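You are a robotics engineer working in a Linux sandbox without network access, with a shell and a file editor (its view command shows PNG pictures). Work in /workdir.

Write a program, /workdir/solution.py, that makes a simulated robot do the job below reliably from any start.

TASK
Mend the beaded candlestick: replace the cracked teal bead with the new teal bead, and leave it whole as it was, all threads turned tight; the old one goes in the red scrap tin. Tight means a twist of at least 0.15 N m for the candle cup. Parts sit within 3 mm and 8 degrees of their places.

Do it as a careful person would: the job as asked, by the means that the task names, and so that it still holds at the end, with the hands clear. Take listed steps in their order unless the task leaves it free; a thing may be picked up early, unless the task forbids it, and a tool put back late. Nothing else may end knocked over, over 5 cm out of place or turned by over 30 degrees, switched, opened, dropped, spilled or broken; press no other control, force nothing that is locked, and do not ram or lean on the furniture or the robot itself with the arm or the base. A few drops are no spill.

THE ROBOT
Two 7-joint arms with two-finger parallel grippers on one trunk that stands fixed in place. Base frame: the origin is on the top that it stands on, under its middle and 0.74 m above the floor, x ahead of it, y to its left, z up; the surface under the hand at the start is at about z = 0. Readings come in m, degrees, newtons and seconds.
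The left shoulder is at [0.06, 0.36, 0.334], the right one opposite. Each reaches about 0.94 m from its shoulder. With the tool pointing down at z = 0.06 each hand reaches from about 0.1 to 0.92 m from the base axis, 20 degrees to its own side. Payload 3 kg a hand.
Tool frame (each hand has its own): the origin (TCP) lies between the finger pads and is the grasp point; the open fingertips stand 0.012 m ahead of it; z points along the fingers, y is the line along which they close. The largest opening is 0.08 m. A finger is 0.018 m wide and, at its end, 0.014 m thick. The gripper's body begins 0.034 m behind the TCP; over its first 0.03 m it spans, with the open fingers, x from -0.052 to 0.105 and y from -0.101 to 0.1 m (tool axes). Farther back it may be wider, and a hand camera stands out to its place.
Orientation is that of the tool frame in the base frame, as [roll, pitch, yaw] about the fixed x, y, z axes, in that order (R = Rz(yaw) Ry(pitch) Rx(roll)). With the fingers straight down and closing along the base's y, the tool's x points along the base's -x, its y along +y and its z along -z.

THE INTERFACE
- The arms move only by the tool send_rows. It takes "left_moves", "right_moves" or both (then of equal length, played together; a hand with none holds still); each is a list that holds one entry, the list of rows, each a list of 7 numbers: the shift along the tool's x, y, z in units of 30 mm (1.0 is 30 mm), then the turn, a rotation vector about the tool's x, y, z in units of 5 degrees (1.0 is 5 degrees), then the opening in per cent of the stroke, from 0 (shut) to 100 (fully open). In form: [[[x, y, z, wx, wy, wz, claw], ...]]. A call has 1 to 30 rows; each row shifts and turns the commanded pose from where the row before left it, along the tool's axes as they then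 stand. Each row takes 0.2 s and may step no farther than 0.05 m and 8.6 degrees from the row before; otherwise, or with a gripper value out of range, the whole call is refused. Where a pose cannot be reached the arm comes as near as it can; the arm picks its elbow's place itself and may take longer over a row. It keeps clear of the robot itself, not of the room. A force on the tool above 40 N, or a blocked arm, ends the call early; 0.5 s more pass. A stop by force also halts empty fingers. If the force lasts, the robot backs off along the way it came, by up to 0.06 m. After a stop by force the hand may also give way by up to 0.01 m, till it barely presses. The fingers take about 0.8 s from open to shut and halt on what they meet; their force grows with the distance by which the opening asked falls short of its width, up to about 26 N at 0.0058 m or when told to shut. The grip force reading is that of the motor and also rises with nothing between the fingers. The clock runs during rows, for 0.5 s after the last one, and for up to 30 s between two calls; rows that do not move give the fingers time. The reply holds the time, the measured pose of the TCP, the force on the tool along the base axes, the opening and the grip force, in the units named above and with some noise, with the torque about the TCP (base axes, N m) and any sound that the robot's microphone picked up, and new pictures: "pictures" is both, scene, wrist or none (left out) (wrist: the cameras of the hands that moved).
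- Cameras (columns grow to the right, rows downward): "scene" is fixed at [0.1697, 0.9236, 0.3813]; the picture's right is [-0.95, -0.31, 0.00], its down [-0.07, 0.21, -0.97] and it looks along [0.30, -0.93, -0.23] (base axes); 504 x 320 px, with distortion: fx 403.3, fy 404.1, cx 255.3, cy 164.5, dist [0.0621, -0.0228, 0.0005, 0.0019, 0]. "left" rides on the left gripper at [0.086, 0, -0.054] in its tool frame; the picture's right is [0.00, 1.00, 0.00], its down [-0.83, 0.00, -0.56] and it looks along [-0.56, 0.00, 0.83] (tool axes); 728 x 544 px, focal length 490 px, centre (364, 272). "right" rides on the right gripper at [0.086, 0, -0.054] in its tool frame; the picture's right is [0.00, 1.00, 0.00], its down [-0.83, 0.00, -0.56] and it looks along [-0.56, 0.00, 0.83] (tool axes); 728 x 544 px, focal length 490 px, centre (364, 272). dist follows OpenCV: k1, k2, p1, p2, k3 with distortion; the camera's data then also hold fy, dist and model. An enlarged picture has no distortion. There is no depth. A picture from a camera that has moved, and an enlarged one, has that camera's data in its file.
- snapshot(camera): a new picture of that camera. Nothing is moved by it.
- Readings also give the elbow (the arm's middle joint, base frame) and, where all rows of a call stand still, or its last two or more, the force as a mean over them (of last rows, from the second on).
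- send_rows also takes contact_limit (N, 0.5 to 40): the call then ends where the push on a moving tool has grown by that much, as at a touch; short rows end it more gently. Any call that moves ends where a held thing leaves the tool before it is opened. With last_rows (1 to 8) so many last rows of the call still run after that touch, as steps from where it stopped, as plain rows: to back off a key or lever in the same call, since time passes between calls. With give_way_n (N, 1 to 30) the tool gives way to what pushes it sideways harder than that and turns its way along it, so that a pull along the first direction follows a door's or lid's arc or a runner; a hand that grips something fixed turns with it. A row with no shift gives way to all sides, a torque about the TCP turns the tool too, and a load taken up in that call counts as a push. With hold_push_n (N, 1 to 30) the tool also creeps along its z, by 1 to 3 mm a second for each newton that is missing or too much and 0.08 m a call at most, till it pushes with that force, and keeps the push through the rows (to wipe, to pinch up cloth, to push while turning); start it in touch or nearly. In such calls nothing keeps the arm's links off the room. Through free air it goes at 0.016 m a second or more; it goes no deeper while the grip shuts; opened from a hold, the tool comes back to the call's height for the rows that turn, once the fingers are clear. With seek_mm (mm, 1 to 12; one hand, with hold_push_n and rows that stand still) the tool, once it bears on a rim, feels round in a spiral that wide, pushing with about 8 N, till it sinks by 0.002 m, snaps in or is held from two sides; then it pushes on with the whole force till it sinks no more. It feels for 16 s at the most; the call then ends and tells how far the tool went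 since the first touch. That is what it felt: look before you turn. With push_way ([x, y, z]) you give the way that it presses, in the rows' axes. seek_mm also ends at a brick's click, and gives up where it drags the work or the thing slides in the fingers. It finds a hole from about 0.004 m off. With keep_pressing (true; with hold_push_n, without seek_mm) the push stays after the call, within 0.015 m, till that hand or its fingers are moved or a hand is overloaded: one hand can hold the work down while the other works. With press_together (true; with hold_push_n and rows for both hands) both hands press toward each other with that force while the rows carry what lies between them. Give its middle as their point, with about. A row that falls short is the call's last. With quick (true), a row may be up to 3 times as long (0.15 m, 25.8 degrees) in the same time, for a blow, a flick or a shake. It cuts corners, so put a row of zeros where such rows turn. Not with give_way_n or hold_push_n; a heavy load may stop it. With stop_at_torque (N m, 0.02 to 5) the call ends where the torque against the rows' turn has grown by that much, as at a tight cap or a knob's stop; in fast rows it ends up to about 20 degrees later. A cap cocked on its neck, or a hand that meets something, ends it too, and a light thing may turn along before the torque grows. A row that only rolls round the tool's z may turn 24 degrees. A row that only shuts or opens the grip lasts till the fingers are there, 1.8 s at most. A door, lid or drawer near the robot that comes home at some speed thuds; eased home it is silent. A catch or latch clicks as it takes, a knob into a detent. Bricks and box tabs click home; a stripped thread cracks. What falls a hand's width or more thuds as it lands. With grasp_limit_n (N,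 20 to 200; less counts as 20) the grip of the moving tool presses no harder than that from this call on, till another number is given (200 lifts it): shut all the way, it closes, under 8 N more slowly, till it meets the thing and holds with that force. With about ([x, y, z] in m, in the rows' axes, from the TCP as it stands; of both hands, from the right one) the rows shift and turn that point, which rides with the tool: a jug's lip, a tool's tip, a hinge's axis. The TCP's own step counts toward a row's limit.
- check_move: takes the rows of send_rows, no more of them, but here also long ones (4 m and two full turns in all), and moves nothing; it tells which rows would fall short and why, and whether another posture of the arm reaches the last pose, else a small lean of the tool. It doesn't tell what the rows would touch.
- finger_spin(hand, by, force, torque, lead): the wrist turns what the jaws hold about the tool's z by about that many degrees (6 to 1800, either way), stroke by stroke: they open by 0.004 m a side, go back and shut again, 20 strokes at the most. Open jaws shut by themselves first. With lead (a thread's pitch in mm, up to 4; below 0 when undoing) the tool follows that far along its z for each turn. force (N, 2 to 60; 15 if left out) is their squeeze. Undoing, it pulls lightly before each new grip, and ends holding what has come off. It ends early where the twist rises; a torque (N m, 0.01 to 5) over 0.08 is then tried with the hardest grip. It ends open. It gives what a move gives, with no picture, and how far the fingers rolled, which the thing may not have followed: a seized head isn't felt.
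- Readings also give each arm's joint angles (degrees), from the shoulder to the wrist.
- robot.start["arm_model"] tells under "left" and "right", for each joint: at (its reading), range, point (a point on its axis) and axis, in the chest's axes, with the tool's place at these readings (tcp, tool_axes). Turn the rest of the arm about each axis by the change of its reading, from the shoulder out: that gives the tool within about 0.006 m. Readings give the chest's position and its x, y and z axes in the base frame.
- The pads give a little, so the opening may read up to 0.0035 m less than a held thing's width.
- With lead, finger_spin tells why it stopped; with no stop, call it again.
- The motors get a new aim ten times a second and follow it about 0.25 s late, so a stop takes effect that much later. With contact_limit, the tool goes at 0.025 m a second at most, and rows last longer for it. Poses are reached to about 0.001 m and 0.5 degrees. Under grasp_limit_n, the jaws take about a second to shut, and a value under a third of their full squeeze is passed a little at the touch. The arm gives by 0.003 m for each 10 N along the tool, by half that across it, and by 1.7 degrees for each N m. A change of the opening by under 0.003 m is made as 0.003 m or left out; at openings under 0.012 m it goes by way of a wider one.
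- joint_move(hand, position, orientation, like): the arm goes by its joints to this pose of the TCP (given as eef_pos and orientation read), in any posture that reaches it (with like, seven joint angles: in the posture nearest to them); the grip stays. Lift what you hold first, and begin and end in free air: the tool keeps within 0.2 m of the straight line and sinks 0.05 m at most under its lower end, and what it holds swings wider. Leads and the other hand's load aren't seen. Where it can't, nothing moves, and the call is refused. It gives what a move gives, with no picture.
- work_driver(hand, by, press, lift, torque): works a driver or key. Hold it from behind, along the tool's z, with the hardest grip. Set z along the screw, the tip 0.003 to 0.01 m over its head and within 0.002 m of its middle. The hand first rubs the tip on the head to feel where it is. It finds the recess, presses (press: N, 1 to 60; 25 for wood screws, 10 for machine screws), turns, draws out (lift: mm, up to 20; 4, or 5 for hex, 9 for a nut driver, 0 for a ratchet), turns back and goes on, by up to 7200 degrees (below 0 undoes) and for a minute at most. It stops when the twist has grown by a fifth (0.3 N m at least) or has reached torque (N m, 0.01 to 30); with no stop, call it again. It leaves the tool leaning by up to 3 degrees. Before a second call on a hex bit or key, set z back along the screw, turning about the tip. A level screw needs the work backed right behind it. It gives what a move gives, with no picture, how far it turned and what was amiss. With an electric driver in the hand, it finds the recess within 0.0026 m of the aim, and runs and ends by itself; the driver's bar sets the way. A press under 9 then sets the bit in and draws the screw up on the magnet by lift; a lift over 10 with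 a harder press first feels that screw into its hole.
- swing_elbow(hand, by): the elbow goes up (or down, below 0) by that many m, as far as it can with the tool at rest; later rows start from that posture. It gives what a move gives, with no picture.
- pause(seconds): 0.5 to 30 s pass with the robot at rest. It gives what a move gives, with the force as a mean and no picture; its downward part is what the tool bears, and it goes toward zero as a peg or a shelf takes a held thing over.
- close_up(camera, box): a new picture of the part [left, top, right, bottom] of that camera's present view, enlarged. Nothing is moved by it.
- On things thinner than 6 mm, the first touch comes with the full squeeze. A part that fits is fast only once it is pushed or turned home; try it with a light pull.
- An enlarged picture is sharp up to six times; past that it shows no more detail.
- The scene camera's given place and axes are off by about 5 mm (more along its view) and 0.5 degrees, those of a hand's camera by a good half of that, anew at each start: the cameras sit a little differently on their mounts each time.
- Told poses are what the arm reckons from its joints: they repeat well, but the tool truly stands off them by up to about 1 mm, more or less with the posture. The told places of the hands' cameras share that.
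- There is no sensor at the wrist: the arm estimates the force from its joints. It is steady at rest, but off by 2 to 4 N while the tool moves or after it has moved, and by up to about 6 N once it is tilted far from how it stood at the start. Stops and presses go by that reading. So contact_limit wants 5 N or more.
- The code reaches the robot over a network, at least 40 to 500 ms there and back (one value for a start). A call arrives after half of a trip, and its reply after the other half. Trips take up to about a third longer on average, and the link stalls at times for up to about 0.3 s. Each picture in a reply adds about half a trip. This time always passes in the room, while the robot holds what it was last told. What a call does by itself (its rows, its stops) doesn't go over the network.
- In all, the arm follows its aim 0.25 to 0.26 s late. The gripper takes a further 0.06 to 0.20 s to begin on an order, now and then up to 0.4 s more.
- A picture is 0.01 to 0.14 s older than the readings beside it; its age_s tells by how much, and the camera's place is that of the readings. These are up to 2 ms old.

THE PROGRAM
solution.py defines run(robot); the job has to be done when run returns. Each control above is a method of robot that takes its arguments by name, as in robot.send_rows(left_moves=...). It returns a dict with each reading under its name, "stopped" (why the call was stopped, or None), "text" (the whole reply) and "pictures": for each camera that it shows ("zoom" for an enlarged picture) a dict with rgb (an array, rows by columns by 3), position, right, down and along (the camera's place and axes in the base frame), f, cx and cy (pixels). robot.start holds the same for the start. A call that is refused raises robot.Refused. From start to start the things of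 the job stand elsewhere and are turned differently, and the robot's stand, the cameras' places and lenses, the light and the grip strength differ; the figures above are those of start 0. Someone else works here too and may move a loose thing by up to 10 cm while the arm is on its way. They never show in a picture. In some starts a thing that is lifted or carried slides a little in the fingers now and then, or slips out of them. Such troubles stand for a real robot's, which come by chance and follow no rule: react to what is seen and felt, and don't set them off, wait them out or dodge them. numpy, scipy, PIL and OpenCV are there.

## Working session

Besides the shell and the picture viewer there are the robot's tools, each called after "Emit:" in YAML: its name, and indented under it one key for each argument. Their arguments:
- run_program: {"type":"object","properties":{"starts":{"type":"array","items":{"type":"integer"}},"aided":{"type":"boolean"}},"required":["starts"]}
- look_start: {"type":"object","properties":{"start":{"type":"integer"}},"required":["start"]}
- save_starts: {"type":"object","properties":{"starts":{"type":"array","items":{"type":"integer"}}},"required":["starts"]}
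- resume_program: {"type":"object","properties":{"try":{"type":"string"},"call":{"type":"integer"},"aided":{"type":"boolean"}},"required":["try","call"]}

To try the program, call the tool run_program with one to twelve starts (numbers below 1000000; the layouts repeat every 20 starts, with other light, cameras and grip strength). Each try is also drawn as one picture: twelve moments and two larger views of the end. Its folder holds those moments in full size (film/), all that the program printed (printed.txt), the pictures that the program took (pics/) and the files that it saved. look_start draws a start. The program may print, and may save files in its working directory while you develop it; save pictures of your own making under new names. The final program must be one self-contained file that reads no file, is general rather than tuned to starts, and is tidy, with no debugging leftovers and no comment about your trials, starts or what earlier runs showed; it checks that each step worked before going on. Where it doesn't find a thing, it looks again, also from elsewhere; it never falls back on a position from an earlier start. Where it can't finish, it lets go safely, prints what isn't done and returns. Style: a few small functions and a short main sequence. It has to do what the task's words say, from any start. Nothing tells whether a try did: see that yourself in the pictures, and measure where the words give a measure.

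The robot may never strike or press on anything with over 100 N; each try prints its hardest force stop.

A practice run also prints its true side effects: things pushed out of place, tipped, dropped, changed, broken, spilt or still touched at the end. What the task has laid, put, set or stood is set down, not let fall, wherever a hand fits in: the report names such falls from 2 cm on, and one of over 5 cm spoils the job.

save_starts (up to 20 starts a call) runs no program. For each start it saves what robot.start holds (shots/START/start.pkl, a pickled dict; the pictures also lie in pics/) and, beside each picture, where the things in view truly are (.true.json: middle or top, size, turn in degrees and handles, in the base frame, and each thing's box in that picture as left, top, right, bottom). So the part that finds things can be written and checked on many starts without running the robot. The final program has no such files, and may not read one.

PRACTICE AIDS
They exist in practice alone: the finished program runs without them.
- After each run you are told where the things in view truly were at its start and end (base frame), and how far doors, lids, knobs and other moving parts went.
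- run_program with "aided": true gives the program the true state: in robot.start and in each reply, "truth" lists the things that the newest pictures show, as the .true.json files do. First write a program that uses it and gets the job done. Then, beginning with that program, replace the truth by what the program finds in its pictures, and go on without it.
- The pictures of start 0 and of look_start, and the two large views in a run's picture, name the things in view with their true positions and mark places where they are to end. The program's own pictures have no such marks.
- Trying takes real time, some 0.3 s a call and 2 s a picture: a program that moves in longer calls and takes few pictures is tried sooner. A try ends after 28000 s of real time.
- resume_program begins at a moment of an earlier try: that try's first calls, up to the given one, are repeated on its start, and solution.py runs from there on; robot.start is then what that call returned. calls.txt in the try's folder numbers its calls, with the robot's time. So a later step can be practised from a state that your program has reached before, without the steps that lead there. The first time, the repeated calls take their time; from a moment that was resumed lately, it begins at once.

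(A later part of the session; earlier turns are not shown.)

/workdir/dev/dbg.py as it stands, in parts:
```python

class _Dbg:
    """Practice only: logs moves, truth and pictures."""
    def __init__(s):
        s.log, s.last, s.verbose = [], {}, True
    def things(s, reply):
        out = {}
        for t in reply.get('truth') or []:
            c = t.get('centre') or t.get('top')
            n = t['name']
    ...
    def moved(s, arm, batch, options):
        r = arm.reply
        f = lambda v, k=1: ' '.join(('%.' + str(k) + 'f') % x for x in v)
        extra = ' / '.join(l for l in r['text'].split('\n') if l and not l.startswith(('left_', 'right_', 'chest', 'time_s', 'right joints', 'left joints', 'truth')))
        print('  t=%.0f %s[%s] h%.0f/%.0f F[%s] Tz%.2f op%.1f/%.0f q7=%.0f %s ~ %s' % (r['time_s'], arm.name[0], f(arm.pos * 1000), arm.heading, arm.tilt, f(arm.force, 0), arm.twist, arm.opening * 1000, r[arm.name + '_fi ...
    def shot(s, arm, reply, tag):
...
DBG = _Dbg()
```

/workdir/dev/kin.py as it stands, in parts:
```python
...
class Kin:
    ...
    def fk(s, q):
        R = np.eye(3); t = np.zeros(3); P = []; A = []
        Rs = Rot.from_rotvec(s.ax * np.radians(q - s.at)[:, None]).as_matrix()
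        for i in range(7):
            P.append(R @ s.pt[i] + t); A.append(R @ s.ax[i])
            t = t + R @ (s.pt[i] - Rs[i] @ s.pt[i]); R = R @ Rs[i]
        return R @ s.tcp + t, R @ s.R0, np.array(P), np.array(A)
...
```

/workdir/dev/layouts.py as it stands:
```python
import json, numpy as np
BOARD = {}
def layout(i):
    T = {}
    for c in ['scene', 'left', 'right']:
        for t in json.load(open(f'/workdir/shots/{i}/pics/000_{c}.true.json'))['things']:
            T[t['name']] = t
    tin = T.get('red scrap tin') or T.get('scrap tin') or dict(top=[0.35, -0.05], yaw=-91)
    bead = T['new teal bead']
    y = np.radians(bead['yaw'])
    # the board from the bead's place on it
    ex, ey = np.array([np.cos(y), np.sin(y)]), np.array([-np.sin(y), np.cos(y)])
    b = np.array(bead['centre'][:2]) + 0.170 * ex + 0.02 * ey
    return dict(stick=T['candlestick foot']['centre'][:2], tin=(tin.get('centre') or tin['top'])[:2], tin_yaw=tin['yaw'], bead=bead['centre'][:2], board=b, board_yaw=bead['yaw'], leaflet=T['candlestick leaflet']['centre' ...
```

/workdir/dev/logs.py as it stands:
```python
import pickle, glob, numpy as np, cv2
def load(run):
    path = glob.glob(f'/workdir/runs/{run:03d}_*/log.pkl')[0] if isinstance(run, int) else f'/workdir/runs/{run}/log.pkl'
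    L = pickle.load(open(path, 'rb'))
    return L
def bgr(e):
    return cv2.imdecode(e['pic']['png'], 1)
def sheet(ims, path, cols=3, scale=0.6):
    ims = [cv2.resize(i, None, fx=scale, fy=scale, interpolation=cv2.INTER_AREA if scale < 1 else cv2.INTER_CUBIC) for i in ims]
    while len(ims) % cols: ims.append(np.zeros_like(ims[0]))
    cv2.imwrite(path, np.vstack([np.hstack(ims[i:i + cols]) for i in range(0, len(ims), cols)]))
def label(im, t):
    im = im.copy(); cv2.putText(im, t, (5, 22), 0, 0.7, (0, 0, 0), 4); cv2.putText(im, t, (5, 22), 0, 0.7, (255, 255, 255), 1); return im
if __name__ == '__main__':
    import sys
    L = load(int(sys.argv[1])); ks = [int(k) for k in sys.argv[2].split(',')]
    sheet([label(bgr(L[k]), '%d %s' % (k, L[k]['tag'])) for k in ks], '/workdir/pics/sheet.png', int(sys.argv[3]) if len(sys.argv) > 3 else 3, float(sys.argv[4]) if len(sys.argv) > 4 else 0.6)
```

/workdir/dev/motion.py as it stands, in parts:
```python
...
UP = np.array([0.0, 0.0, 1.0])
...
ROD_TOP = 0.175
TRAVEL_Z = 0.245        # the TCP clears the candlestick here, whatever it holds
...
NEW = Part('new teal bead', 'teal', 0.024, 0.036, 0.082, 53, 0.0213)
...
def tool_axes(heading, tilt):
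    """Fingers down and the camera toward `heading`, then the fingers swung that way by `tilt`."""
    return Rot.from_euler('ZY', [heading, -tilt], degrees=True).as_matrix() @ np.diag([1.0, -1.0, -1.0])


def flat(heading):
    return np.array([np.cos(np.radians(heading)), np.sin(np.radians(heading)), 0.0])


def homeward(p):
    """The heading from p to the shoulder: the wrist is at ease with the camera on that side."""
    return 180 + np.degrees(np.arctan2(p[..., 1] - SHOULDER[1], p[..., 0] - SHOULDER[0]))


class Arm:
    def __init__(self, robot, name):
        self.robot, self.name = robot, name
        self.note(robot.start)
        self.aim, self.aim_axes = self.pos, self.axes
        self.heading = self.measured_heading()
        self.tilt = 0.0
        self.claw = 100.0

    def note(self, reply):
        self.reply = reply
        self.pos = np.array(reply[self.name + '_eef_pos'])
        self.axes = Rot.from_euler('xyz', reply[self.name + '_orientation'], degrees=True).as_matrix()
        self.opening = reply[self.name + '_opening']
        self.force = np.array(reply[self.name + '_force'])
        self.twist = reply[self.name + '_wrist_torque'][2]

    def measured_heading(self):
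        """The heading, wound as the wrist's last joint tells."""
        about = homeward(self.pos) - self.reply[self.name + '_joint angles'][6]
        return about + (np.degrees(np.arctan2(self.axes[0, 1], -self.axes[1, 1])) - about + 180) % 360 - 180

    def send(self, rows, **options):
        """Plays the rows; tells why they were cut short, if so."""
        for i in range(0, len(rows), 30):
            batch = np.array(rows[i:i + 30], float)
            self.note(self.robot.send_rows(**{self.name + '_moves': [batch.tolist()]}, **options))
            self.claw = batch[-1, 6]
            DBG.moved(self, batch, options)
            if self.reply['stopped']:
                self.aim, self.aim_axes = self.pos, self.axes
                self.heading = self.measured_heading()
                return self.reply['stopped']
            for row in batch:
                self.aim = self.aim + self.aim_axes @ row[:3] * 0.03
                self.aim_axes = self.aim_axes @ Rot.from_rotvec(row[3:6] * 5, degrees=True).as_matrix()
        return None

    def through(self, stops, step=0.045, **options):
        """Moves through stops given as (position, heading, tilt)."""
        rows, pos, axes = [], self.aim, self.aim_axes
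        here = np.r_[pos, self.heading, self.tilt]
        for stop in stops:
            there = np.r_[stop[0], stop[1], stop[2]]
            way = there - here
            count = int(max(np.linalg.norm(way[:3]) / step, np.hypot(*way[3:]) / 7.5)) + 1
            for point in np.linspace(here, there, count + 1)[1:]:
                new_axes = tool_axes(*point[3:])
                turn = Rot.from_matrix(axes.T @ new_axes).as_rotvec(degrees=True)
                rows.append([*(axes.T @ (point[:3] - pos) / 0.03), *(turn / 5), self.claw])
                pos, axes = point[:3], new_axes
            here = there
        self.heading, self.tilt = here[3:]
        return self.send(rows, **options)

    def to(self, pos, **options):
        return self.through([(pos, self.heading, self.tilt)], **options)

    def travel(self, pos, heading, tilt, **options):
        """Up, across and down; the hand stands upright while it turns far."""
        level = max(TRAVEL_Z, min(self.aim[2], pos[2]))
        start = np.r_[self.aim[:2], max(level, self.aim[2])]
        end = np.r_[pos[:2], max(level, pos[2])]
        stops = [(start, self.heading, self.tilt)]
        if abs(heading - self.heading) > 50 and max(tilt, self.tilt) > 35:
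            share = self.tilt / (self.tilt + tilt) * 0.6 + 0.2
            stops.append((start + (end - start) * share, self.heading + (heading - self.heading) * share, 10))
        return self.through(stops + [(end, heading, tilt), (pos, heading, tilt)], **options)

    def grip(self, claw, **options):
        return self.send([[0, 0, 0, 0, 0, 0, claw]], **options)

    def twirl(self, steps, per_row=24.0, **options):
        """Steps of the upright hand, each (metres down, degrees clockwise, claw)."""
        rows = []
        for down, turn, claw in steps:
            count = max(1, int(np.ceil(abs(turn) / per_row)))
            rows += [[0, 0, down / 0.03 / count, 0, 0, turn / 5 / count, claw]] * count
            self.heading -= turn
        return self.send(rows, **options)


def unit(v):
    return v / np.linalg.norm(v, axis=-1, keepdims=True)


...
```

View /workdir/pics/sheet.png

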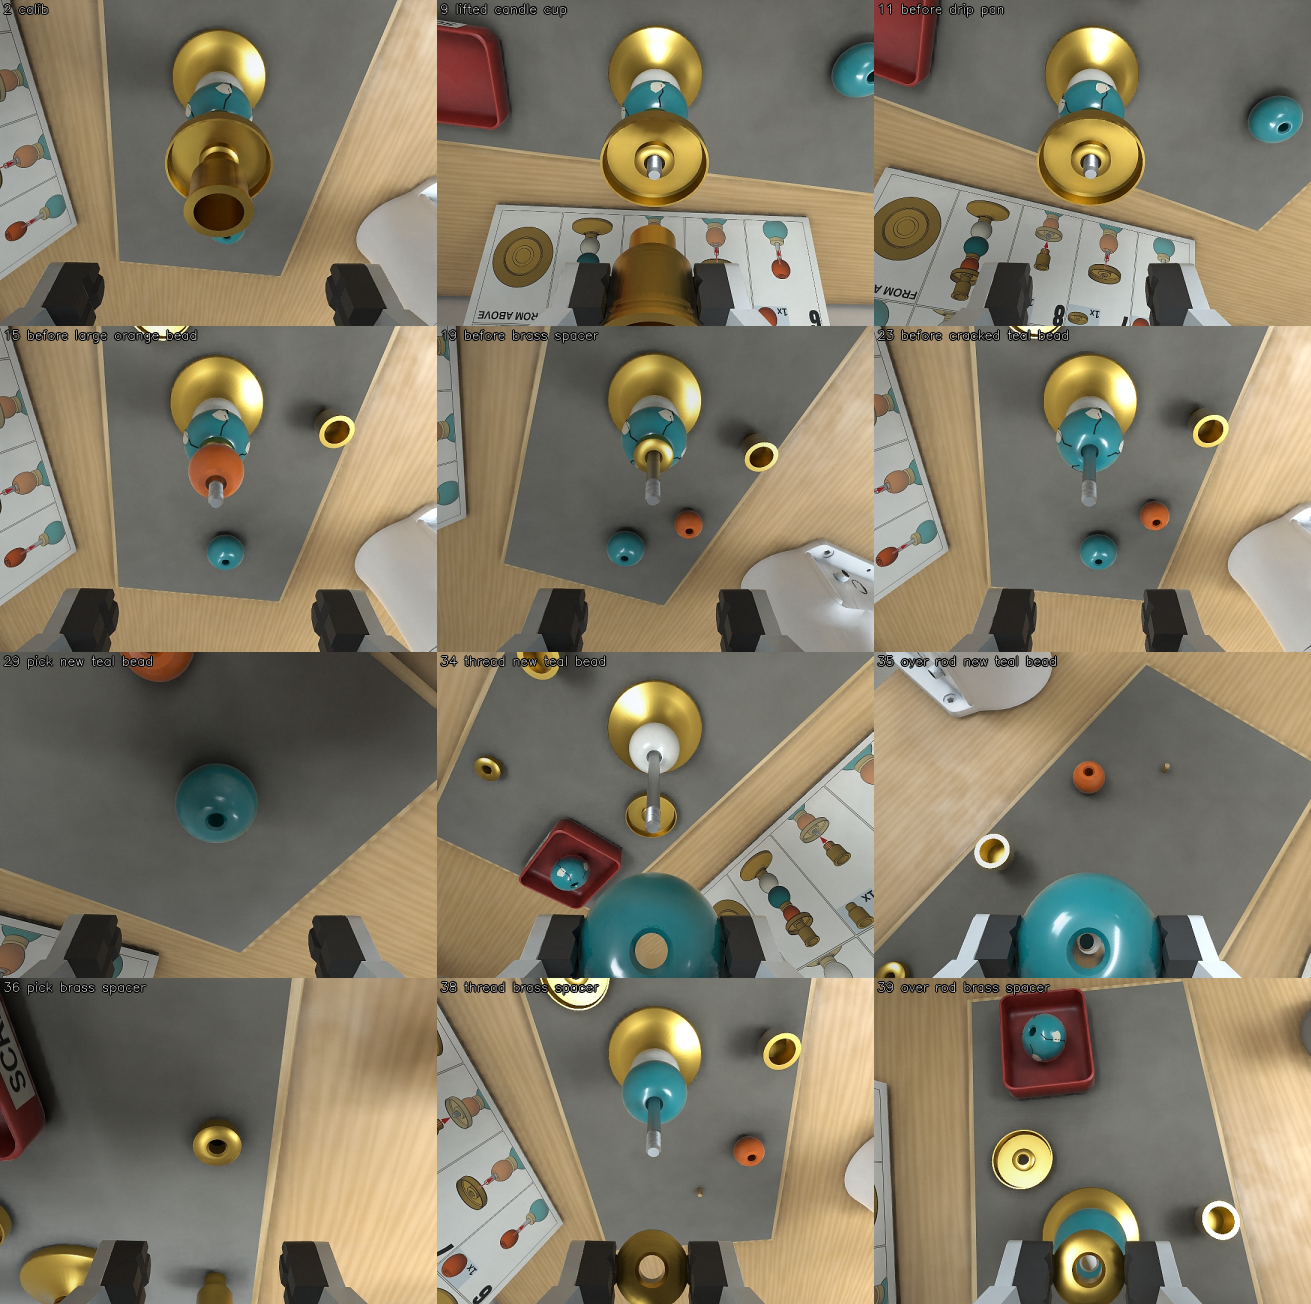

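```bash
cd /workdir/dev; python3 - <<'EOF'
from logs import *
L = load(12)
def crop(k, cx, cy, r=80): 
    im = cv2.copyMakeBorder(bgr(L[k]), r, r, r, r, 0)
    return im[cy:cy+2*r, cx:cx+2*r]
sheet([crop(35,357,480), crop(39,357,480), crop(34,360,260), crop(36,355,500), crop(11,360,275), crop(36,360,280), crop(29,360,260), crop(23,360,260)], '/workdir/pics/sheet.png', 4, 2.2)
EOF
```

```text
(no output)
```

View /workdir/pics/sheet.png

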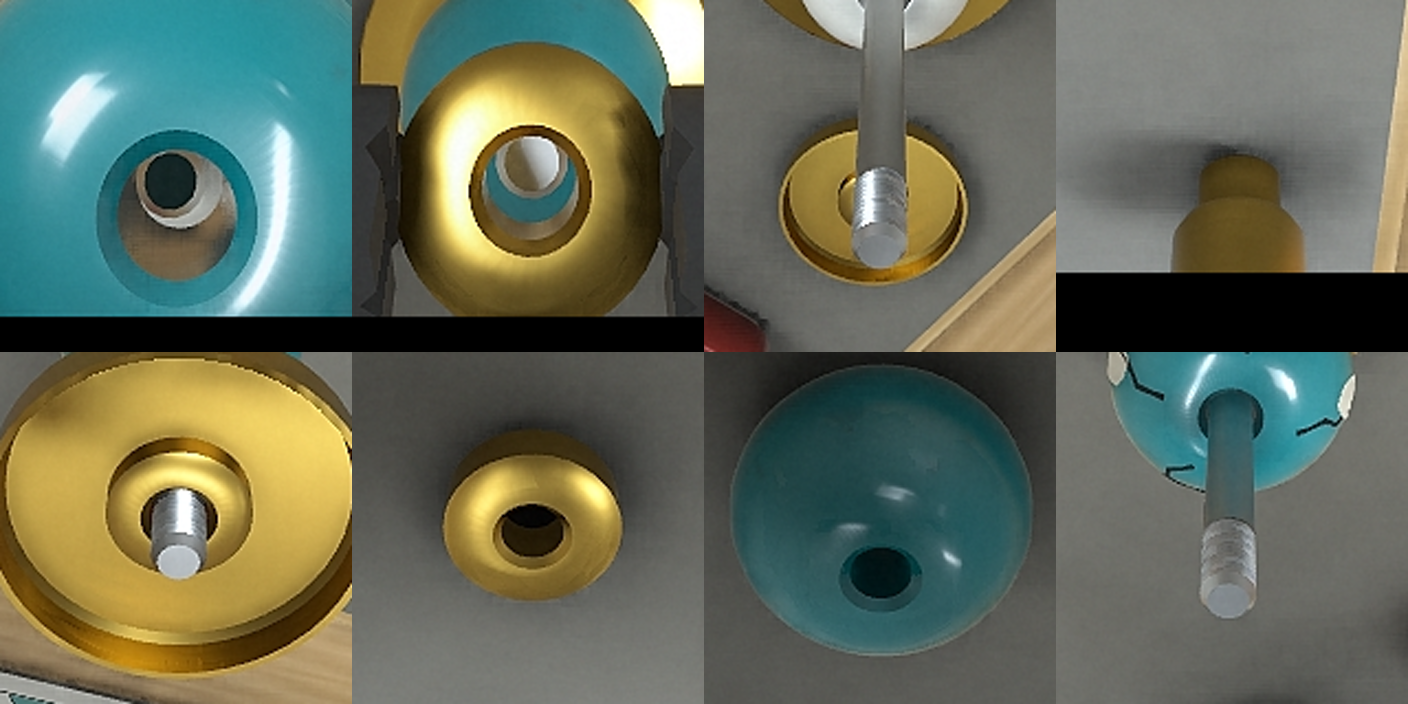

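```bash
cd /workdir; grep -n "snapshot" runs/012_start0/calls.txt | sed -n 34,42p | cut -c1-150; cd dev; python3 - <<'EOF'
s = open('motion.py').read()
old = s[s.index('class Arm:'):s.index('def unit(v):')]
new = '''class Arm:
    """One arm. Moves are planned from the measured place, so each takes out the error of the last."""

    def __init__(self, robot, name):
        self.robot, self.name = robot, name
        self.claw = 100.0
        self.note(robot.start)
        self.aim_axes = self.axes

    def note(self, reply):
        self.reply = reply
        self.pos = np.array(reply[self.name + '_eef_pos'])
        self.axes = Rot.from_euler('xyz', reply[self.name + '_orientation'], degrees=True).as_matrix()
        self.opening = reply[self.name + '_opening']
        self.force = np.array(reply[self.name + '_force'])
        self.twist = reply[self.name + '_wrist_torque'][2]
        about = homeward(self.pos) - reply[self.name + '_joint angles'][6]
        self.heading = about + (np.degrees(np.arctan2(self.axes[0, 1], -self.axes[1, 1])) - about + 180) % 360 - 180
        self.tilt = np.degrees(np.arcsin(self.axes[2, 0]))

    def send(self, rows, **options):
        """Plays the rows; tells whether they ran to their end."""
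        for i in range(0, len(rows), 30):
            batch = np.array(rows[i:i + 30], float)
            self.note(self.robot.send_rows(**{self.name + '_moves': [batch.tolist()]}, **options))
            self.claw = batch[-1, 6]
            DBG.moved(self, batch, options)
            if self.reply['stopped'] or 'out of reach' in self.reply['text']:
                if batch[:, 3:6].any() or "row's line" not in self.reply['text']:
                    self.aim_axes = self.axes
                return False
            for turn in Rot.from_rotvec(batch[:, 3:6] * 5, degrees=True).as_matrix():
                self.aim_axes = self.aim_axes @ turn
        return True

    def through(self, stops, step=0.045, **options):
        """Moves through stops given as (position, heading, tilt)."""
        rows, pos, axes = [], self.pos, self.aim_axes
        here = np.r_[pos, self.heading, self.tilt]
        for stop in stops:
            there = np.r_[stop[0], stop[1], stop[2]]
            way = there - here
            count = int(max(np.linalg.norm(way[:3]) / step, np.hypot(*way[3:]) / 7.5)) + 1
            for point in np.linspace(here, there, count + 1)[1:]:
                new_axes = tool_axes(*point[3:])
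                turn = Rot.from_matrix(axes.T @ new_axes).as_rotvec(degrees=True)
                rows.append([*(axes.T @ (point[:3] - pos) / 0.03), *(turn / 5), self.claw])
                pos, axes = point[:3], new_axes
            here = there
        return self.send(rows, **options)

    def along(self, points, **options):
        """One row to each point, without turning."""
        shifts = np.diff([self.pos, *points], axis=0) @ self.aim_axes / 0.03
        return self.send([[*shift, 0, 0, 0, self.claw] for shift in shifts], **options)

    def to(self, pos, step=0.04, **options):
        count = int(np.linalg.norm(pos - self.pos) / step) + 1
        return self.along(np.linspace(self.pos, pos, count + 1)[1:], **options)

    def travel(self, pos, heading, tilt=0):
        """Up, across and down."""
        level = max(TRAVEL_Z, min(self.pos[2], pos[2]))
        return self.through([(np.r_[self.pos[:2], max(level, self.pos[2])], self.heading, self.tilt),
                             (np.r_[pos[:2], max(level, pos[2])], heading, tilt), (pos, heading, tilt)])

    def grip(self, claw, **options):
        return self.send([[0, 0, 0, 0, 0, 0, claw]], **options)

    def twirl(self, steps, per_row=24.0, **options):
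        """Steps of the upright hand, each (metres down, degrees clockwise, claw)."""
        rows = []
        for down, turn, claw in steps:
            count = max(1, int(np.ceil(abs(turn) / per_row)))
            rows += [[0, 0, down / 0.03 / count, 0, 0, turn / 5 / count, claw]] * count
        return self.send(rows, **options)


'''
open('motion.py','w').write(s.replace(old, new))
s = open('dbg.py').read()
s = s.replace("extra[:150]", "short(extra)")
s = s.replace("class _Dbg:", '''def short(t):
    import re
    t = re.sub(r'stopped in row (\\d+) \\(right hand\\): ', r'STOP\\1 ', t)
    t = t.replace('the force on the tool changed by as much as was asked', 'touch').replace('the torque grew by the amount asked', 'torque')
    t = re.sub(r'; the commanded pose now lies[^/]*', ' (line)', t).replace('; the commanded pose is now the measured one', ' (meas)')
    return t[:260]


class _Dbg:''')
open('dbg.py','w').write(s)
EOF
cat > x1.py <<'EOF'

def run(robot):
    arm = Arm(robot, 'right'); arm.claw = 0
    c = arm.pos.copy()
    print(robot.start['right_joint angles'], robot.start['left_joint angles'], robot.start['left_elbow'], robot.start['right_elbow'])
    c[:2] -= [0.0008, 0.0007]
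    tip = ROD_TOP + NEW.rise
    def at(d, z): return np.r_[c[:2] + d, z]
    for mode in ('plain', 'dither', 'seek'):
        for r, a in ((0, 0), (1.5, 0), (1.5, 120), (1.5, 240), (2.5, 60), (2.5, 180), (2.5, 300), (4, 90)):
            d = flat(a)[:2] * r / 1000
            print('#', mode, r, a)
            arm.to(at(d, tip + 0.008)); arm.to(at(d, tip + 0.002), step=0.003)
            if mode == 'plain':
                ok = arm.to(at(d, tip - 0.012), step=0.001, contact_limit=9)
            elif mode == 'dither':
                k = np.arange(1, 27)
                pts = [at(d + 0.0018 * flat(60 * i)[:2] * (i < 25), tip - 0.0004 * i) for i in k]
                ok = arm.along(pts, contact_limit=9)
            else:
                ok = arm.send([[0, 0, 0, 0, 0, 0, 0]] * 2, hold_push_n=6, seek_mm=4, push_way=list(arm.aim_axes.T @ -UP))
                print(arm.reply['text'][-400:])
            print('## result', mode, r, a, ok, 'depth %.1f' % ((tip - arm.pos[2]) * 1000), 'lat', np.round((arm.pos - c)[:2] * 1000, 1))
            arm.to(np.r_[arm.pos[:2], tip + 0.012], step=0.01)
EOF
cat motion.py dbg.py x1.py > ../solution.py
```

```text
125:125 232.5 s snapshot
127:127 235.8 s snapshot
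129:129 238.3 s snapshot
134:134 248.4 s snapshot
139:139 254.4 s snapshot
141:141 257.5 s snapshot
143:143 259.7 s snapshot
148:148 271.9 s snapshot
153:153 276.0 s snapshot
```

Emit:
resume_program:
  try: "012_start0"
  call: 128
  aided: true

```text
start 0: the program ran to its end; ended at 474 s after 96 calls; force stops 0; side effects: candle teal is still touched; picture: runs/013_start0/film.png
truly, at the start (base frame, m): candlestick foot middle [0.336, 0.146, 0.093], turned -118.0 degrees; brass spacer middle [0.336, 0.146, 0.041], turned -118.0 degrees; large white bead middle [0.336, 0.146, 0.064], turned -118.0 degrees; new teal bead middle [0.32, 0.331, 0.03], turned -97.0 degrees; brass spacer middle [0.336, 0.146, 0.123], turned -118.0 degrees; large orange bead middle [0.336, 0.146, 0.142], turned -118.0 degrees; drip pan middle [0.336, 0.146, 0.161], turned -118.0 degrees; candle cup middle [0.336, 0.146, 0.183], turned -118.0 degrees; cracked teal bead middle [0.336, 0.146, 0.1], turned -118.0 degrees; candlestick leaflet middle [0.618, 0.148, 0.133], turned -91.0 degrees; red scrap tin middle [0.336, -0.054, 0.026], turned -97.0 degrees; repair board middle [0.321, 0.16, 0.012], turned -97.0 degrees
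truly, at the end (base frame, m): candlestick foot middle [0.335, 0.145, 0.093], turned -117.0 degrees; brass spacer middle [0.335, 0.145, 0.041], turned -117.0 degrees; large white bead middle [0.335, 0.145, 0.064], turned -117.0 degrees; new teal bead middle [0.335, 0.146, 0.205], turned -45.0 degrees; brass spacer middle [0.211, 0.021, 0.017], turned -140.0 degrees; large orange bead middle [0.256, 0.273, 0.026], turned -31.0 degrees; drip pan middle [0.384, 0.061, 0.018], turned -36.0 degrees; candle cup middle [0.228, 0.156, 0.031], turned 100.0 degrees; cracked teal bead middle [0.338, -0.053, 0.037], turned -42.0 degrees; repair board middle [0.321, 0.16, 0.012], turned -97.0 degrees; red scrap tin middle [0.336, -0.054, 0.026], turned -97.0 degrees; candlestick leaflet middle [0.618, 0.148, 0.133], turned -91.0 degrees
 -0.24]
right_wrist_torque: [0.56, 0.16, -0.16]
right_opening: 0.0465
right_finger_force: 25.6
right_joint angles: [-81.5, -34.1, 129.0, 125.9, 98.1, 70.3, 41.2]
right_elbow: [0.0909, -0.1328, 0.5661]
right joints allow a turn about the tool's z of: [70.0, -250.0]
chest position: [0.0, 0.0001, 0.334]
chest axes: [[1.0, 0.0, 0.0], [0.0, 1.0, 0.0], [0.0, 0.0, 1.0]]
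## result seek 2.5 180 True depth 65.9 lat [-1.9 -0.6]
  t=445 r[335.1 143.5 207.5] h122/53 F[1 -3 -1] Tz-0.20 op46.5/26 q7=49  ~ canfoo 335,145,93 t0 y-117 | lowspa 335,145,41 t0 y-117 | larbeaW 335,145,64 t0 y-117 | newbea 334,147,204 t2 y-45
# seek 2.5 300
  t=446 r[338.4 141.1 204.3] h121/53 F[0 -2 -1] Tz-0.08 op46.5/26 q7=48  ~ newbea 337,144,201 t2 y-45
  t=447 r[339.4 141.0 198.5] h122/53 F[1 -4 -1] Tz-0.24 op46.5/26 q7=48  ~ newbea 338,144,195 t2 y-45
  t=457 r[337.1 141.9 124.3] h122/53 F[0 -3 -0] Tz-0.11 op46.5/26 q7=40 the right tool went since the first touch: [-0.0025, 0.0011, -0.0717] ~ newbea 335,145,121 t1 y-45
, 0.24, -0.11]
right_opening: 0.0465
right_finger_force: 26.3
right_joint angles: [-81.6, -35.9, 128.6, 125.4, 99.0, 72.2, 40.4]
right_elbow: [0.091, -0.126, 0.5599]
right joints allow a turn about the tool's z of: [70.0, -250.0]
the right tool went since the first touch: [-0.0025, 0.0011, -0.0717]
chest position: [0.0, 0.0001, 0.334]
chest axes: [[1.0, 0.0, 0.0], [0.0, 1.0, 0.0], [0.0, 0.0, 1.0]]
## result seek 2.5 300 True depth 72.0 lat [-0.4 -1.2]
  t=459 r[337.2 141.8 208.6] h122/53 F[1 -3 -1] Tz-0.23 op46.5/26 q7=48  ~ newbea 336,145,206 t1 y-45
# seek 4 90
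  t=460 r[338.8 147.2 204.3] h122/53 F[1 -2 -1] Tz-0.11 op46.5/27 q7=48  ~ newbea 337,150,201 t1 y-45
  t=461 r[336.3 147.8 198.1] h122/53 F[0 -2 -2] Tz-0.21 op46.5/26 q7=48  ~ newbea 335,151,195 t1 y-45
  t=472 r[336.3 142.2 124.0] h122/53 F[0 -2 -1] Tz-0.19 op46.5/26 q7=41 the right tool went since the first touch: [0.0001, -0.0055, -0.0716] ~ newbea 335,145,121 t2 y-45
, 0.14, -0.19]
right_opening: 0.0465
right_finger_force: 26.1
right_joint angles: [-80.6, -36.6, 127.6, 125.3, 99.2, 72.8, 41.0]
right_elbow: [0.0871, -0.124, 0.558]
right joints allow a turn about the tool's z of: [70.0, -250.0]
the right tool went since the first touch: [0.0001, -0.0055, -0.0716]
chest position: [0.0, 0.0001, 0.334]
chest axes: [[1.0, 0.0, 0.0], [0.0, 1.0, 0.0], [0.0, 0.0, 1.0]]
## result seek 4 90 True depth 72.3 lat [-1.2 -0.9]
  t=474 r[336.7 143.1 208.7] h122/53 F[0 -4 0] Tz-0.45 op46.5/26 q7=49  ~ newbea 335,146,205 t2 y-45
```

```bash
cd /workdir; head -1 runs/013_start0/printed.txt; grep -B1 "## result" runs/013_start0/printed.txt | grep -v "^--\|^chest" | cut -c1-200; grep "went since" runs/013_start0/printed.txt | grep "t=" | cut -c1-200
```

```text
[-92.7, -17.3, 141.4, 127.3, 84.4, 59.5, 48.3] [-17.4, -34.4, -23.8, 120.7, -13.2, 91.3, -37.8] [-0.061, 0.3571, 0.6369] [0.1192, -0.207, 0.616]
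  t=244 r[336.8 142.5 184.7] h122/53 F[0 -3 -2] Tz-0.16 op46.5/26 q7=46  ~ newbea 335,146,181 t0 y-45
## result plain 0 0 True depth 11.6 lat [-0.7 -0.6]
  t=250 r[338.7 142.8 184.9] h122/53 F[1 -3 1] Tz-0.01 op46.5/25 q7=46  ~ newbea 337,146,182 t0 y-45
## result plain 1.5 0 True depth 11.4 lat [ 1.2 -0.3]
  t=255 r[337.3 143.9 194.0] h122/53 F[-1 -2 -1] Tz-0.28 op46.5/26 q7=47 STOP9 touch (line) ~ newbea 336,147,191 t0 y-45
## result plain 1.5 120 False depth 2.3 lat [-0.2  0.8]
  t=261 r[336.8 141.9 185.1] h122/53 F[2 -1 0] Tz-0.24 op46.5/26 q7=46  ~ newbea 335,145,182 t0 y-45
## result plain 1.5 240 True depth 11.2 lat [-0.7 -1.2]
  t=266 r[339.0 145.0 195.2] h122/53 F[1 -4 2] Tz-0.27 op46.5/25 q7=47 STOP7 touch (line) ~ newbea 338,148,192 t1 y-45
## result plain 2.5 60 False depth 1.1 lat [1.5 1.9]
  t=272 r[335.5 143.0 184.2] h121/53 F[2 -4 -1] Tz-0.26 op46.5/26 q7=46  ~ canfoo 336,146,94 t0 y-117 | newbea 334,146,181 t1 y-45
## result plain 2.5 180 True depth 12.1 lat [-2.  -0.1]
  t=279 r[337.6 141.2 184.6] h122/53 F[-0 -2 -2] Tz-0.21 op46.5/26 q7=46  ~ canfoo 336,145,94 t0 y-117 | lowspa 336,145,41 t0 y-117 | larbeaW 336,145,64 t0 y-117 | newbea 336,144,181 t1 y-45
## result plain 2.5 300 True depth 11.7 lat [ 0.1 -1.9]
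  t=284 r[338.2 147.1 196.0] h122/53 F[1 -3 -1] Tz-0.08 op46.5/26 q7=48 STOP8 touch (line) ~ newbea 337,150,193 t1 y-45
## result plain 4 90 False depth 0.3 lat [0.7 4. ]
  t=292 r[337.4 143.3 185.3] h122/53 F[2 -2 -1] Tz-0.08 op46.5/26 q7=46  ~ newbea 336,146,182 t1 y-45
## result dither 0 0 True depth 11.0 lat [-0.1  0.2]
  t=301 r[338.4 142.9 185.8] h122/53 F[-0 -4 -2] Tz-0.13 op46.5/26 q7=46  ~ newbea 337,146,183 t1 y-45
## result dither 1.5 0 True depth 10.5 lat [ 0.9 -0.2]
  t=310 r[336.8 144.4 186.3] h122/53 F[3 -4 -0] Tz-0.04 op46.5/26 q7=46  ~ canfoo 336,146,94 t0 y-117 | lowspa 336,146,41 t0 y-117 | larbeaW 336,146,64 t0 y-117 | newbea 335,147,183 t1 y-45
## result dither 1.5 120 True depth 10.0 lat [-0.7  1.3]
  t=319 r[336.6 141.9 186.0] h121/53 F[1 0 -1] Tz-0.28 op46.5/26 q7=46  ~ canfoo 336,145,93 t0 y-117 | lowspa 336,145,41 t0 y-117 | larbeaW 336,145,64 t0 y-117 | newbea 335,145,183 t1 y-45
## result dither 1.5 240 True depth 10.3 lat [-0.9 -1.2]
  t=328 r[339.1 145.1 185.3] h122/53 F[-1 -4 -0] Tz-0.12 op46.5/26 q7=46  ~ canfoo 336,147,94 t1 y-117 | lowspa 336,146,41 t1 y-117 | larbeaW 336,146,64 t1 y-117 | newbea 337,148,182 t1 y-45 | redtin 
## result dither 2.5 60 True depth 11.0 lat [1.6 2. ]
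  t=336 r[335.6 142.8 186.1] h121/53 F[2 -2 0] Tz-0.29 op46.5/26 q7=46  ~ canfoo 336,146,94 t0 y-117 | newbea 334,146,183 t1 y-45
## result dither 2.5 180 True depth 10.2 lat [-1.9 -0.3]
  t=345 r[338.0 142.0 185.8] h122/53 F[-0 1 2] Tz-0.01 op46.5/26 q7=46  ~ lowspa 336,145,41 t0 y-117 | larbeaW 336,145,64 t0 y-117 | newbea 336,145,183 t1 y-45
## result dither 2.5 300 True depth 10.5 lat [ 0.5 -1.1]
  t=350 r[337.9 146.5 194.9] h121/53 F[-0 -7 6] Tz-0.27 op46.5/26 q7=48 STOP9 touch (line) ~ canfoo 336,146,94 t1 y-117 | lowspa 336,146,41 t1 y-117 | larbeaW 336,146,64 t1 y-117 | newbea 336,150,192 
## result dither 4 90 False depth 1.4 lat [0.4 3.4]
## result seek 0 0 True depth 78.0 lat [ 0.4 -0.4]
## result seek 1.5 0 True depth 78.0 lat [-0.1  0. ]
## result seek 1.5 120 True depth 74.1 lat [ 0.  -0.3]
## result seek 1.5 240 True depth 71.0 lat [-0.2 -1.3]
## result seek 2.5 60 True depth 74.6 lat [ 0.4 -0.7]
## result seek 2.5 180 True depth 65.9 lat [-1.9 -0.6]
## result seek 2.5 300 True depth 72.0 lat [-0.4 -1.2]
## result seek 4 90 True depth 72.3 lat [-1.2 -0.9]
  t=381 r[337.4 143.1 118.3] h122/53 F[-0 -3 -1] Tz-0.16 op46.5/26 q7=39 the right tool went since the first touch: [-0.001, -0.0004, -0.0601] ~ lowspa 336,146,41 t0 y-117 | larbeaW 336,146,64 t0 y-11
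  t=394 r[337.5 142.8 122.2] h122/53 F[1 -2 -1] Tz-0.16 op46.5/26 q7=40 the right tool went since the first touch: [0.0001, -0.0015, -0.0717] ~ newbea 336,146,119 t2 y-45 | redtin 336,-53,26 t0 y-97
  t=426 r[337.9 142.4 121.7] h121/53 F[-0 -2 0] Tz-0.08 op46.5/26 q7=40 the right tool went since the first touch: [-0.0014, -0.0025, -0.0735] ~ newbea 336,145,119 t2 y-45
  t=457 r[337.1 141.9 124.3] h122/53 F[0 -3 -0] Tz-0.11 op46.5/26 q7=40 the right tool went since the first touch: [-0.0025, 0.0011, -0.0717] ~ newbea 335,145,121 t1 y-45
  t=472 r[336.3 142.2 124.0] h122/53 F[0 -2 -1] Tz-0.19 op46.5/26 q7=41 the right tool went since the first touch: [0.0001, -0.0055, -0.0716] ~ newbea 335,145,121 t2 y-45
```

```bash
cd /workdir/dev; sed -n 146,149p ../runs/012_start0/calls.txt | cut -c1-100; python3 - <<'EOF'
from layouts import layout
import numpy as np
print([tuple(np.round(layout(i)['bead'],2)) for i in range(20)].__repr__().replace('np.float64',''))
EOF
cat > x2.py <<'EOF'

def probe(robot, arm, x, y, phi, tilt=0):
    p = np.array([x, y, 0.245]); h = homeward(p) + phi
    rows, pos, axes = [], arm.pos, arm.aim_axes
    hs = np.linspace(arm.heading, h, 4)[1:]
    ps = np.linspace(arm.pos, p, 4)[1:]
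    for q, hh in [*zip(ps, hs), (np.array([x, y, 0.03]), h)]:
        A = tool_axes(hh, tilt)
        rows.append([float(v) for v in [*(axes.T @ (q - pos) / 0.03), *(Rot.from_matrix(axes.T @ A).as_rotvec(degrees=True) / 5), 50]])
        pos, axes = q, A
    return robot.check_move(right_moves=[rows])

def run(robot):
    arm = Arm(robot, 'right'); arm.claw = 50; left = Arm(robot, 'left')
    print(robot.start['right_joint angles'], robot.start['left_joint angles'], robot.start['left_elbow'], robot.start['right_elbow'])
    arm.travel(np.array([0.34, 0.14, 0.245]), 260)
    print(arm.reply['right_joint angles'], arm.reply['right_elbow'])
    r = probe(robot, arm, 0.257, 0.273, 75); print(r.keys(), r['text'])
    r = probe(robot, arm, 0.35, 0.2, 0); print(r.keys(), r['text'])
    def table():
        for x, y in [(0.16, 0.12), (0.16, 0.2), (0.2, 0.2), (0.2, 0.27), (0.25, 0.22), (0.25, 0.27), (0.25, 0.34), (0.3, 0.27), (0.3, 0.35), (0.35, 0.35)]:
            print(x, y, 'd=%.2f' % np.hypot(x - 0.06, y - 0.36), ''.join('X' if 'other arm' in t else 'r' if 'short by' in t else '.' for t in (probe(robot, arm, x, y, phi)['text'] for phi in (-90, -45, 0, 45, 90, 135, 180))))
    table()
    left.through([(np.array([0.0, 0.80, 0.50]), 250, 0)])
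    print(left.reply['left_joint angles'], left.reply['left_elbow'])
    table()
EOF
cat motion.py dbg.py x2.py > ../solution.py
```

```text
146 267.9 s send_rows
147 271.8 s send_rows
148 271.9 s snapshot
149 272.7 s send_rows
[((0.32), (0.33)), ((0.32), (0.18)), ((0.33), (0.25)), ((0.32), (0.23)), ((0.33), (0.34)), ((0.28), (0.27)), ((0.29), (0.35)), ((0.33), (0.3)), ((0.34), (0.28)), ((0.32), (0.27)), ((0.27), (0.29)), ((0.32), (0.27)), ((0.24), (0.26)), ((0.32), (0.22)), ((0.19), (0.17)), ((0.32), (0.26)), ((0.33), (0.26)), ((0.23), (0.22)), ((0.28), (0.32)), ((0.27), (0.3))]
```

Emit:
resume_program:
  try: "012_start0"
  call: 146
  aided: true

```text
start 0: the program ran to its end; ended at 281 s after 144 calls; force stops 0; side effects: none; picture: runs/014_start0/film.png
truly, at the start (base frame, m): candlestick foot middle [0.336, 0.146, 0.093], turned -118.0 degrees; brass spacer middle [0.336, 0.146, 0.041], turned -118.0 degrees; large white bead middle [0.336, 0.146, 0.064], turned -118.0 degrees; new teal bead middle [0.32, 0.331, 0.03], turned -97.0 degrees; brass spacer middle [0.336, 0.146, 0.123], turned -118.0 degrees; large orange bead middle [0.336, 0.146, 0.142], turned -118.0 degrees; drip pan middle [0.336, 0.146, 0.161], turned -118.0 degrees; candle cup middle [0.336, 0.146, 0.183], turned -118.0 degrees; cracked teal bead middle [0.336, 0.146, 0.1], turned -118.0 degrees; candlestick leaflet middle [0.618, 0.148, 0.133], turned -91.0 degrees; red scrap tin middle [0.336, -0.054, 0.026], turned -97.0 degrees; repair board middle [0.321, 0.16, 0.012], turned -97.0 degrees
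truly, at the end (base frame, m): candlestick foot middle [0.336, 0.146, 0.093], turned -117.0 degrees; brass spacer middle [0.336, 0.146, 0.041], turned -117.0 degrees; large white bead middle [0.336, 0.146, 0.064], turned -117.0 degrees; new teal bead middle [0.336, 0.146, 0.1], turned -44.0 degrees; brass spacer middle [0.336, 0.146, 0.123], turned -147.0 degrees; large orange bead middle [0.257, 0.273, 0.026], turned -31.0 degrees; drip pan middle [0.384, 0.061, 0.018], turned -36.0 degrees; candle cup middle [0.228, 0.156, 0.031], turned 100.0 degrees; cracked teal bead middle [0.338, -0.053, 0.037], turned -42.0 degrees; repair board middle [0.321, 0.16, 0.012], turned -97.0 degrees; red scrap tin middle [0.336, -0.054, 0.026], turned -97.0 degrees; candlestick leaflet middle [0.618, 0.148, 0.133], turned -91.0 degrees
[-88.0, -53.3, 136.1, 67.4, 14.2, 115.2, -28.3] [-17.4, -34.4, -23.8, 120.7, -13.2, 91.4, -37.8] [-0.061, 0.3571, 0.6369] [0.1072, -0.069, 0.475]
  t=270 r[339.6 139.3 245.3] h260/0 F[-0 1 1] Tz-0.04 op40.9/0 q7=-30  ~ canfoo 336,146,93 t0 y-117 | lowspa 336,146,41 t0 y-117 | larbeaW 336,146,64 t0 y-117 | newbea 336,146,100 t0 y-44 | braspa 336,146,123 t0 y-147 | larbea 257,273,26 t0 y-31 | dripan 384,61,18 t0 y-36 | cancup 228,156,31 t0 y100 | crabea 338,-53,37 t34 y-42 | scrtin 336,-54,16 tNone y-97 | repboa 321,160,12 t0 y-97 | redtin 336,-54,26 t0 y-97
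[-68.9, -15.8, 127.5, 119.0, 15.6, 52.4, -30.1] [0.0731, -0.211, 0.624]
dict_keys(['stopped', 'text', 'right hand would fall short', 'truth', 'pictures']) right hand would fall short: row 4 (row 4: the arm would meet the other arm; short by 0.211 m and 0.0 degrees; another posture of the arm reaches the last pose)
dict_keys(['stopped', 'text', 'every row is in reach', 'truth', 'pictures']) every row is in reach
0.16 0.12 d=0.26 .......
0.16 0.2 d=0.19 XXXXXXX
0.2 0.2 d=0.21 XXX..XX
0.2 0.27 d=0.17 XXXXXXX
0.25 0.22 d=0.24 XXXXXXX
0.25 0.27 d=0.21 XXXXXXX
0.25 0.34 d=0.19 XXXXXXX
0.3 0.27 d=0.26 X......
0.3 0.35 d=0.24 XXXXXXX
0.35 0.35 d=0.29 .......
  t=277 l[-0.0 800.5 499.7] h250/-0 F[0 0 0] Tz0.19 op80.1/0 q7=-10  ~ 
[-42.9, -30.1, -41.8, 114.9, -19.4, 88.5, -10.0] [-0.055, 0.328, 0.6379]
0.16 0.12 d=0.26 .......
0.16 0.2 d=0.19 XXXXXXX
0.2 0.2 d=0.21 XXX..XX
0.2 0.27 d=0.17 XXXXXXX
0.25 0.22 d=0.24 XXXXXXX
0.25 0.27 d=0.21 XXXXXXX
0.25 0.34 d=0.19 XXXXXXX
0.3 0.27 d=0.26 XXXXXXX
0.3 0.35 d=0.24 XXXXXXX
0.35 0.35 d=0.29 X......
```

```bash
cd /workdir/dev; cat kin.py | head -60; python3 - <<'EOF'
import pickle
s = pickle.load(open('/workdir/shots/0/start.pkl','rb'))
for h in ('left','right'):
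    m = s['arm_model'][h]
    print(h, type(m), m if not isinstance(m, dict) else {k: v for k, v in m.items()})
EOF
```

```text
import pickle, numpy as np
from scipy.spatial.transform import Rotation as Rot
from base import tool_axes
class Kin:
    def __init__(s, start, name):
        m = start['arm_model'][name]
        s.at = np.array(m['at']); s.rng = np.array(m['range'])
        s.pt = np.array(m['point']) + start['chest position']; s.ax = np.array(m['axis']); s.ax /= np.linalg.norm(s.ax, axis=1)[:, None]
        s.tcp = np.array(m['tcp']) + start['chest position']; s.R0 = np.array(m['tool_axes']).T
    def fk(s, q):
        R = np.eye(3); t = np.zeros(3); P = []; A = []
        Rs = Rot.from_rotvec(s.ax * np.radians(q - s.at)[:, None]).as_matrix()
        for i in range(7):
            P.append(R @ s.pt[i] + t); A.append(R @ s.ax[i])
            t = t + R @ (s.pt[i] - Rs[i] @ s.pt[i]); R = R @ Rs[i]
        return R @ s.tcp + t, R @ s.R0, np.array(P), np.array(A)
    def ik(s, p, R, q, it=60, center=0.0):
        q = np.array(q, float)
        mid = s.rng.mean(1); half = (s.rng[:, 1] - s.rng[:, 0]) / 2
        for k in range(it):
            pp, RR, P, A = s.fk(q)
            e = np.r_[p - pp, 0.3 * Rot.from_matrix(R @ RR.T).as_rotvec()]
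            J = np.vstack([np.cross(A, pp - P).T, 0.3 * A.T])
            Ji = J.T @ np.linalg.inv(J @ J.T + 1e-4 * np.eye(6))
            dq = Ji @ e
            if center and k < it - 8:
                lo = np.radians(q - s.rng[:, 0]); hi = np.radians(s.rng[:, 1] - q)
                g = np.exp(-lo / 0.2) - np.exp(-hi / 0.2)
                dq += (np.eye(7) - Ji @ J) @ g * center
            dq *= min(1, 0.3 / max(abs(dq).max(), 1e-9))
            q = np.clip(q + np.degrees(dq), s.rng[:, 0], s.rng[:, 1])
        return q, np.linalg.norm(e), min((q - s.rng[:, 0]).min(), (s.rng[:, 1] - q).min())
if __name__ == '__main__':
    st = pickle.load(open('../shots/0/start.pkl', 'rb'))
    K = Kin(st, 'right')
    print(K.fk(np.array([-40.6, 57.3, 85., 156.6, -164.1, 45.5, -69.9]))[:2])
    rs = np.random.RandomState(0)
    for name in ('right', 'left'):
      K = Kin(st, name)
      for p in ([0.336, 0.146, 0.10], [0.2, 0.0, 0.10], [0.33, 0.33, 0.03]):
        print(name, p)
        for h in range(-180, 180, 30):
            best = None
            for k in range(8):
                q0 = rs.uniform(K.rng[:, 0], K.rng[:, 1]); q0[3] = 110; q0[1] = 20; q0[0] = 50 if name == 'right' else 30; q0[2] = rs.uniform(-60, 60)
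                q, e, m = K.ik(np.array(p), tool_axes(h, 55), q0, 70, 1.0)
                if e < 1e-3 and (best is None or m > best[0]): best = (m, q, K.fk(q)[2][3])
            print('  ', h, None if best is None else (round(best[0]), np.round(best[1]), np.round(best[2], 2)))
left <class 'dict'> {'at': [-7.68, -33.76, -1.67, 144.59, -0.98, 69.14, -8.74], 'range': [[-164.0, 164.0], [-99.0, 99.0], [-164.0, 164.0], [6.0, 174.0], [-164.0, 164.0], [-33.0, 179.0], [-209.0, 119.0]], 'point': [[0.06, 0.36, 0.0], [0.06, 0.36, 0.0], [-0.114, 0.3365, 0.2627], [-0.0464, 0.3481, 0.3086], [0.3371, 0.4083, 0.2491], [0.3371, 0.4083, 0.2491], [0.4241, 0.4217, 0.1421]], 'axis': [[0.0, 0.0, -1.0], [-0.1337, 0.991, 0.0], [0.5508, 0.0743, -0.8314], [-0.1577, 0.9874, -0.0162], [-0.9238, -0.1417, 0.3557], [-0.1517, 0.9884, -0.0002], [-0.0004, 0.0001, 1.0]], 'slides': [False, False, False, False, False, False, False], 'tcp': [0.4242, 0.4217, 0.0421], 'tool_axes': [[-1.0, 0.0002, -0.0004], [0.0002, 1.0, -0.0001], [0.0004, -0.0001, -1.0]]}
right <class 'dict'> {'at': [32.27, 7.3, 4.88, 109.09, -0.7, 63.6, 37.35], 'range': [[-164.0, 164.0], [-99.0, 99.0], [-164.0, 164.0], [6.0, 174.0], [-164.0, 164.0], [-33.0, 179.0], [-209.0, 119.0]], 'point': [[0.06, -0.36, 0.0], [0.06, -0.36, 0.0], [0.094, -0.3386, 0.3135], [0.1592, -0.2891, 0.303], [0.4621, -0.0586, 0.2064], [0.4621, -0.0586, 0.2064], [0.5321, -0.0051, 0.0995]], 'axis': [[0.0, 0.0, 1.0], [-0.5339, 0.8456, 0.0], [0.1075, 0.0679, 0.9919], [-0.6033, 0.7974, 0.0108], [0.7116, 0.5444, -0.4441], [-0.6077, 0.7942, -0.0002], [0.0006, 0.0002, -1.0]], 'slides': [False, False, False, False, False, False, False], 'tcp': [0.5321, -0.005, -0.0005], 'tool_axes': [[-1.0, -0.0013, -0.0006], [-0.0013, 1.0, 0.0002], [0.0006, 0.0002, -1.0]]}
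```

```bash
cd /workdir/dev; python3 - <<'EOF'
from kin import *
st = pickle.load(open('../shots/0/start.pkl', 'rb'))
K = Kin(st, 'left')
for q in ([0,-35,0,130,0,80,0],[0,-30,-50,120,-25,85,-40],[20,-30,-70,120,-30,85,-40],[40,-30,-90,110,-30,85,-40],[-80,-30,0,125,0,85,-40],[-110,-30,0,125,0,85,-40]):
    p, R, P, A = K.fk(np.array(q, float))
    print(q, np.round(p, 2), np.round(R[:, 2], 2), round(np.degrees(np.arctan2(R[1,0], R[0,0]))), 'elbow', np.round(P[3], 2))
EOF
cat > x2.py <<'EOF'

def probe(robot, arm, x, y, phi, tilt=0):
    p = np.array([x, y, 0.245]); h = homeward(p) + phi
    rows, pos, axes = [], arm.pos, arm.aim_axes
    hs = np.linspace(arm.heading, h, 4)[1:]
    ps = np.linspace(arm.pos, p, 4)[1:]
    for q, hh in [*zip(ps, hs), (np.array([x, y, 0.03]), h)]:
        A = tool_axes(hh, tilt)
        rows.append([float(v) for v in [*(axes.T @ (q - pos) / 0.03), *(Rot.from_matrix(axes.T @ A).as_rotvec(degrees=True) / 5), 50]])
        pos, axes = q, A
    return robot.check_move(right_moves=[rows])

def jump(robot, arm, p, h, like):
    t0 = arm.reply['time_s']
    arm.note(robot.joint_move(hand=arm.name, position=list(p), orientation=Rot.from_matrix(tool_axes(h, 0)).as_euler('xyz', degrees=True).tolist(), like=like))
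    arm.aim_axes = tool_axes(h, 0)
    print(arm.name, 'jump', arm.reply['time_s'] - t0, arm.pos, arm.reply[arm.name + '_joint angles'], arm.reply[arm.name + '_elbow'])

def run(robot):
    arm = Arm(robot, 'right'); arm.claw = 50; left = Arm(robot, 'left')
    arm.travel(np.array([0.34, 0.14, 0.3]), 260)
    jump(robot, arm, [0.34, 0.14, 0.3], 260, [60, 10, 0, 110, 0, 60, -20])
    def table():
        for x, y in [(0.16, 0.2), (0.2, 0.2), (0.2, 0.27), (0.24, 0.26), (0.25, 0.34), (0.28, 0.32), (0.3, 0.35), (0.3, 0.42)]:
            print(x, y, 'd=%.2f' % np.hypot(x - 0.06, y - 0.36), ''.join('X' if 'other arm' in t else 'r' if 'short by' in t else '.' for t in (probe(robot, arm, x, y, phi)['text'] for phi in (-90, -45, 0, 45, 90, 135, 180))))
    table()
    jump(robot, left, [0.30, 0.66, 0.52], 180, [20, -30, -70, 120, -30, 85, -40])
    table()
    jump(robot, left, [0.05, 0.76, 0.52], 240, [-90, -30, 0, 125, 0, 85, -40])
    table()
    jump(robot, left, [-0.1, 0.72, 0.52], 240, [-115, -30, 0, 125, 0, 85, -40])
    table()
EOF
cat motion.py dbg.py x2.py > ../solution.py
```

```text
[0, -35, 0, 130, 0, 80, 0] [0.44 0.36 0.49] [ 0.09  0.   -1.  ] -180 elbow [-0.05  0.36  0.64]
[0, -30, -50, 120, -25, 85, -40] [0.27 0.76 0.44] [-0.08 -0.02 -1.  ] -178 elbow [-0.05  0.42  0.63]
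[20, -30, -70, 120, -30, 85, -40] [0.28 0.78 0.36] [-0.16 -0.11 -0.98] 177 elbow [-0.04  0.48  0.62]
[40, -30, -90, 110, -30, 85, -40] [0.3  0.83 0.34] [-0.15 -0.16 -0.98] 179 elbow [-0.01  0.52  0.61]
[-80, -30, 0, 125, 0, 85, -40] [0.13 0.75 0.49] [-0.  0. -1.] -140 elbow [0.04 0.27 0.65]
[-110, -30, 0, 125, 0, 85, -40] [-0.07  0.73  0.49] [-0. -0. -1.] -110 elbow [0.09 0.28 0.65]
```

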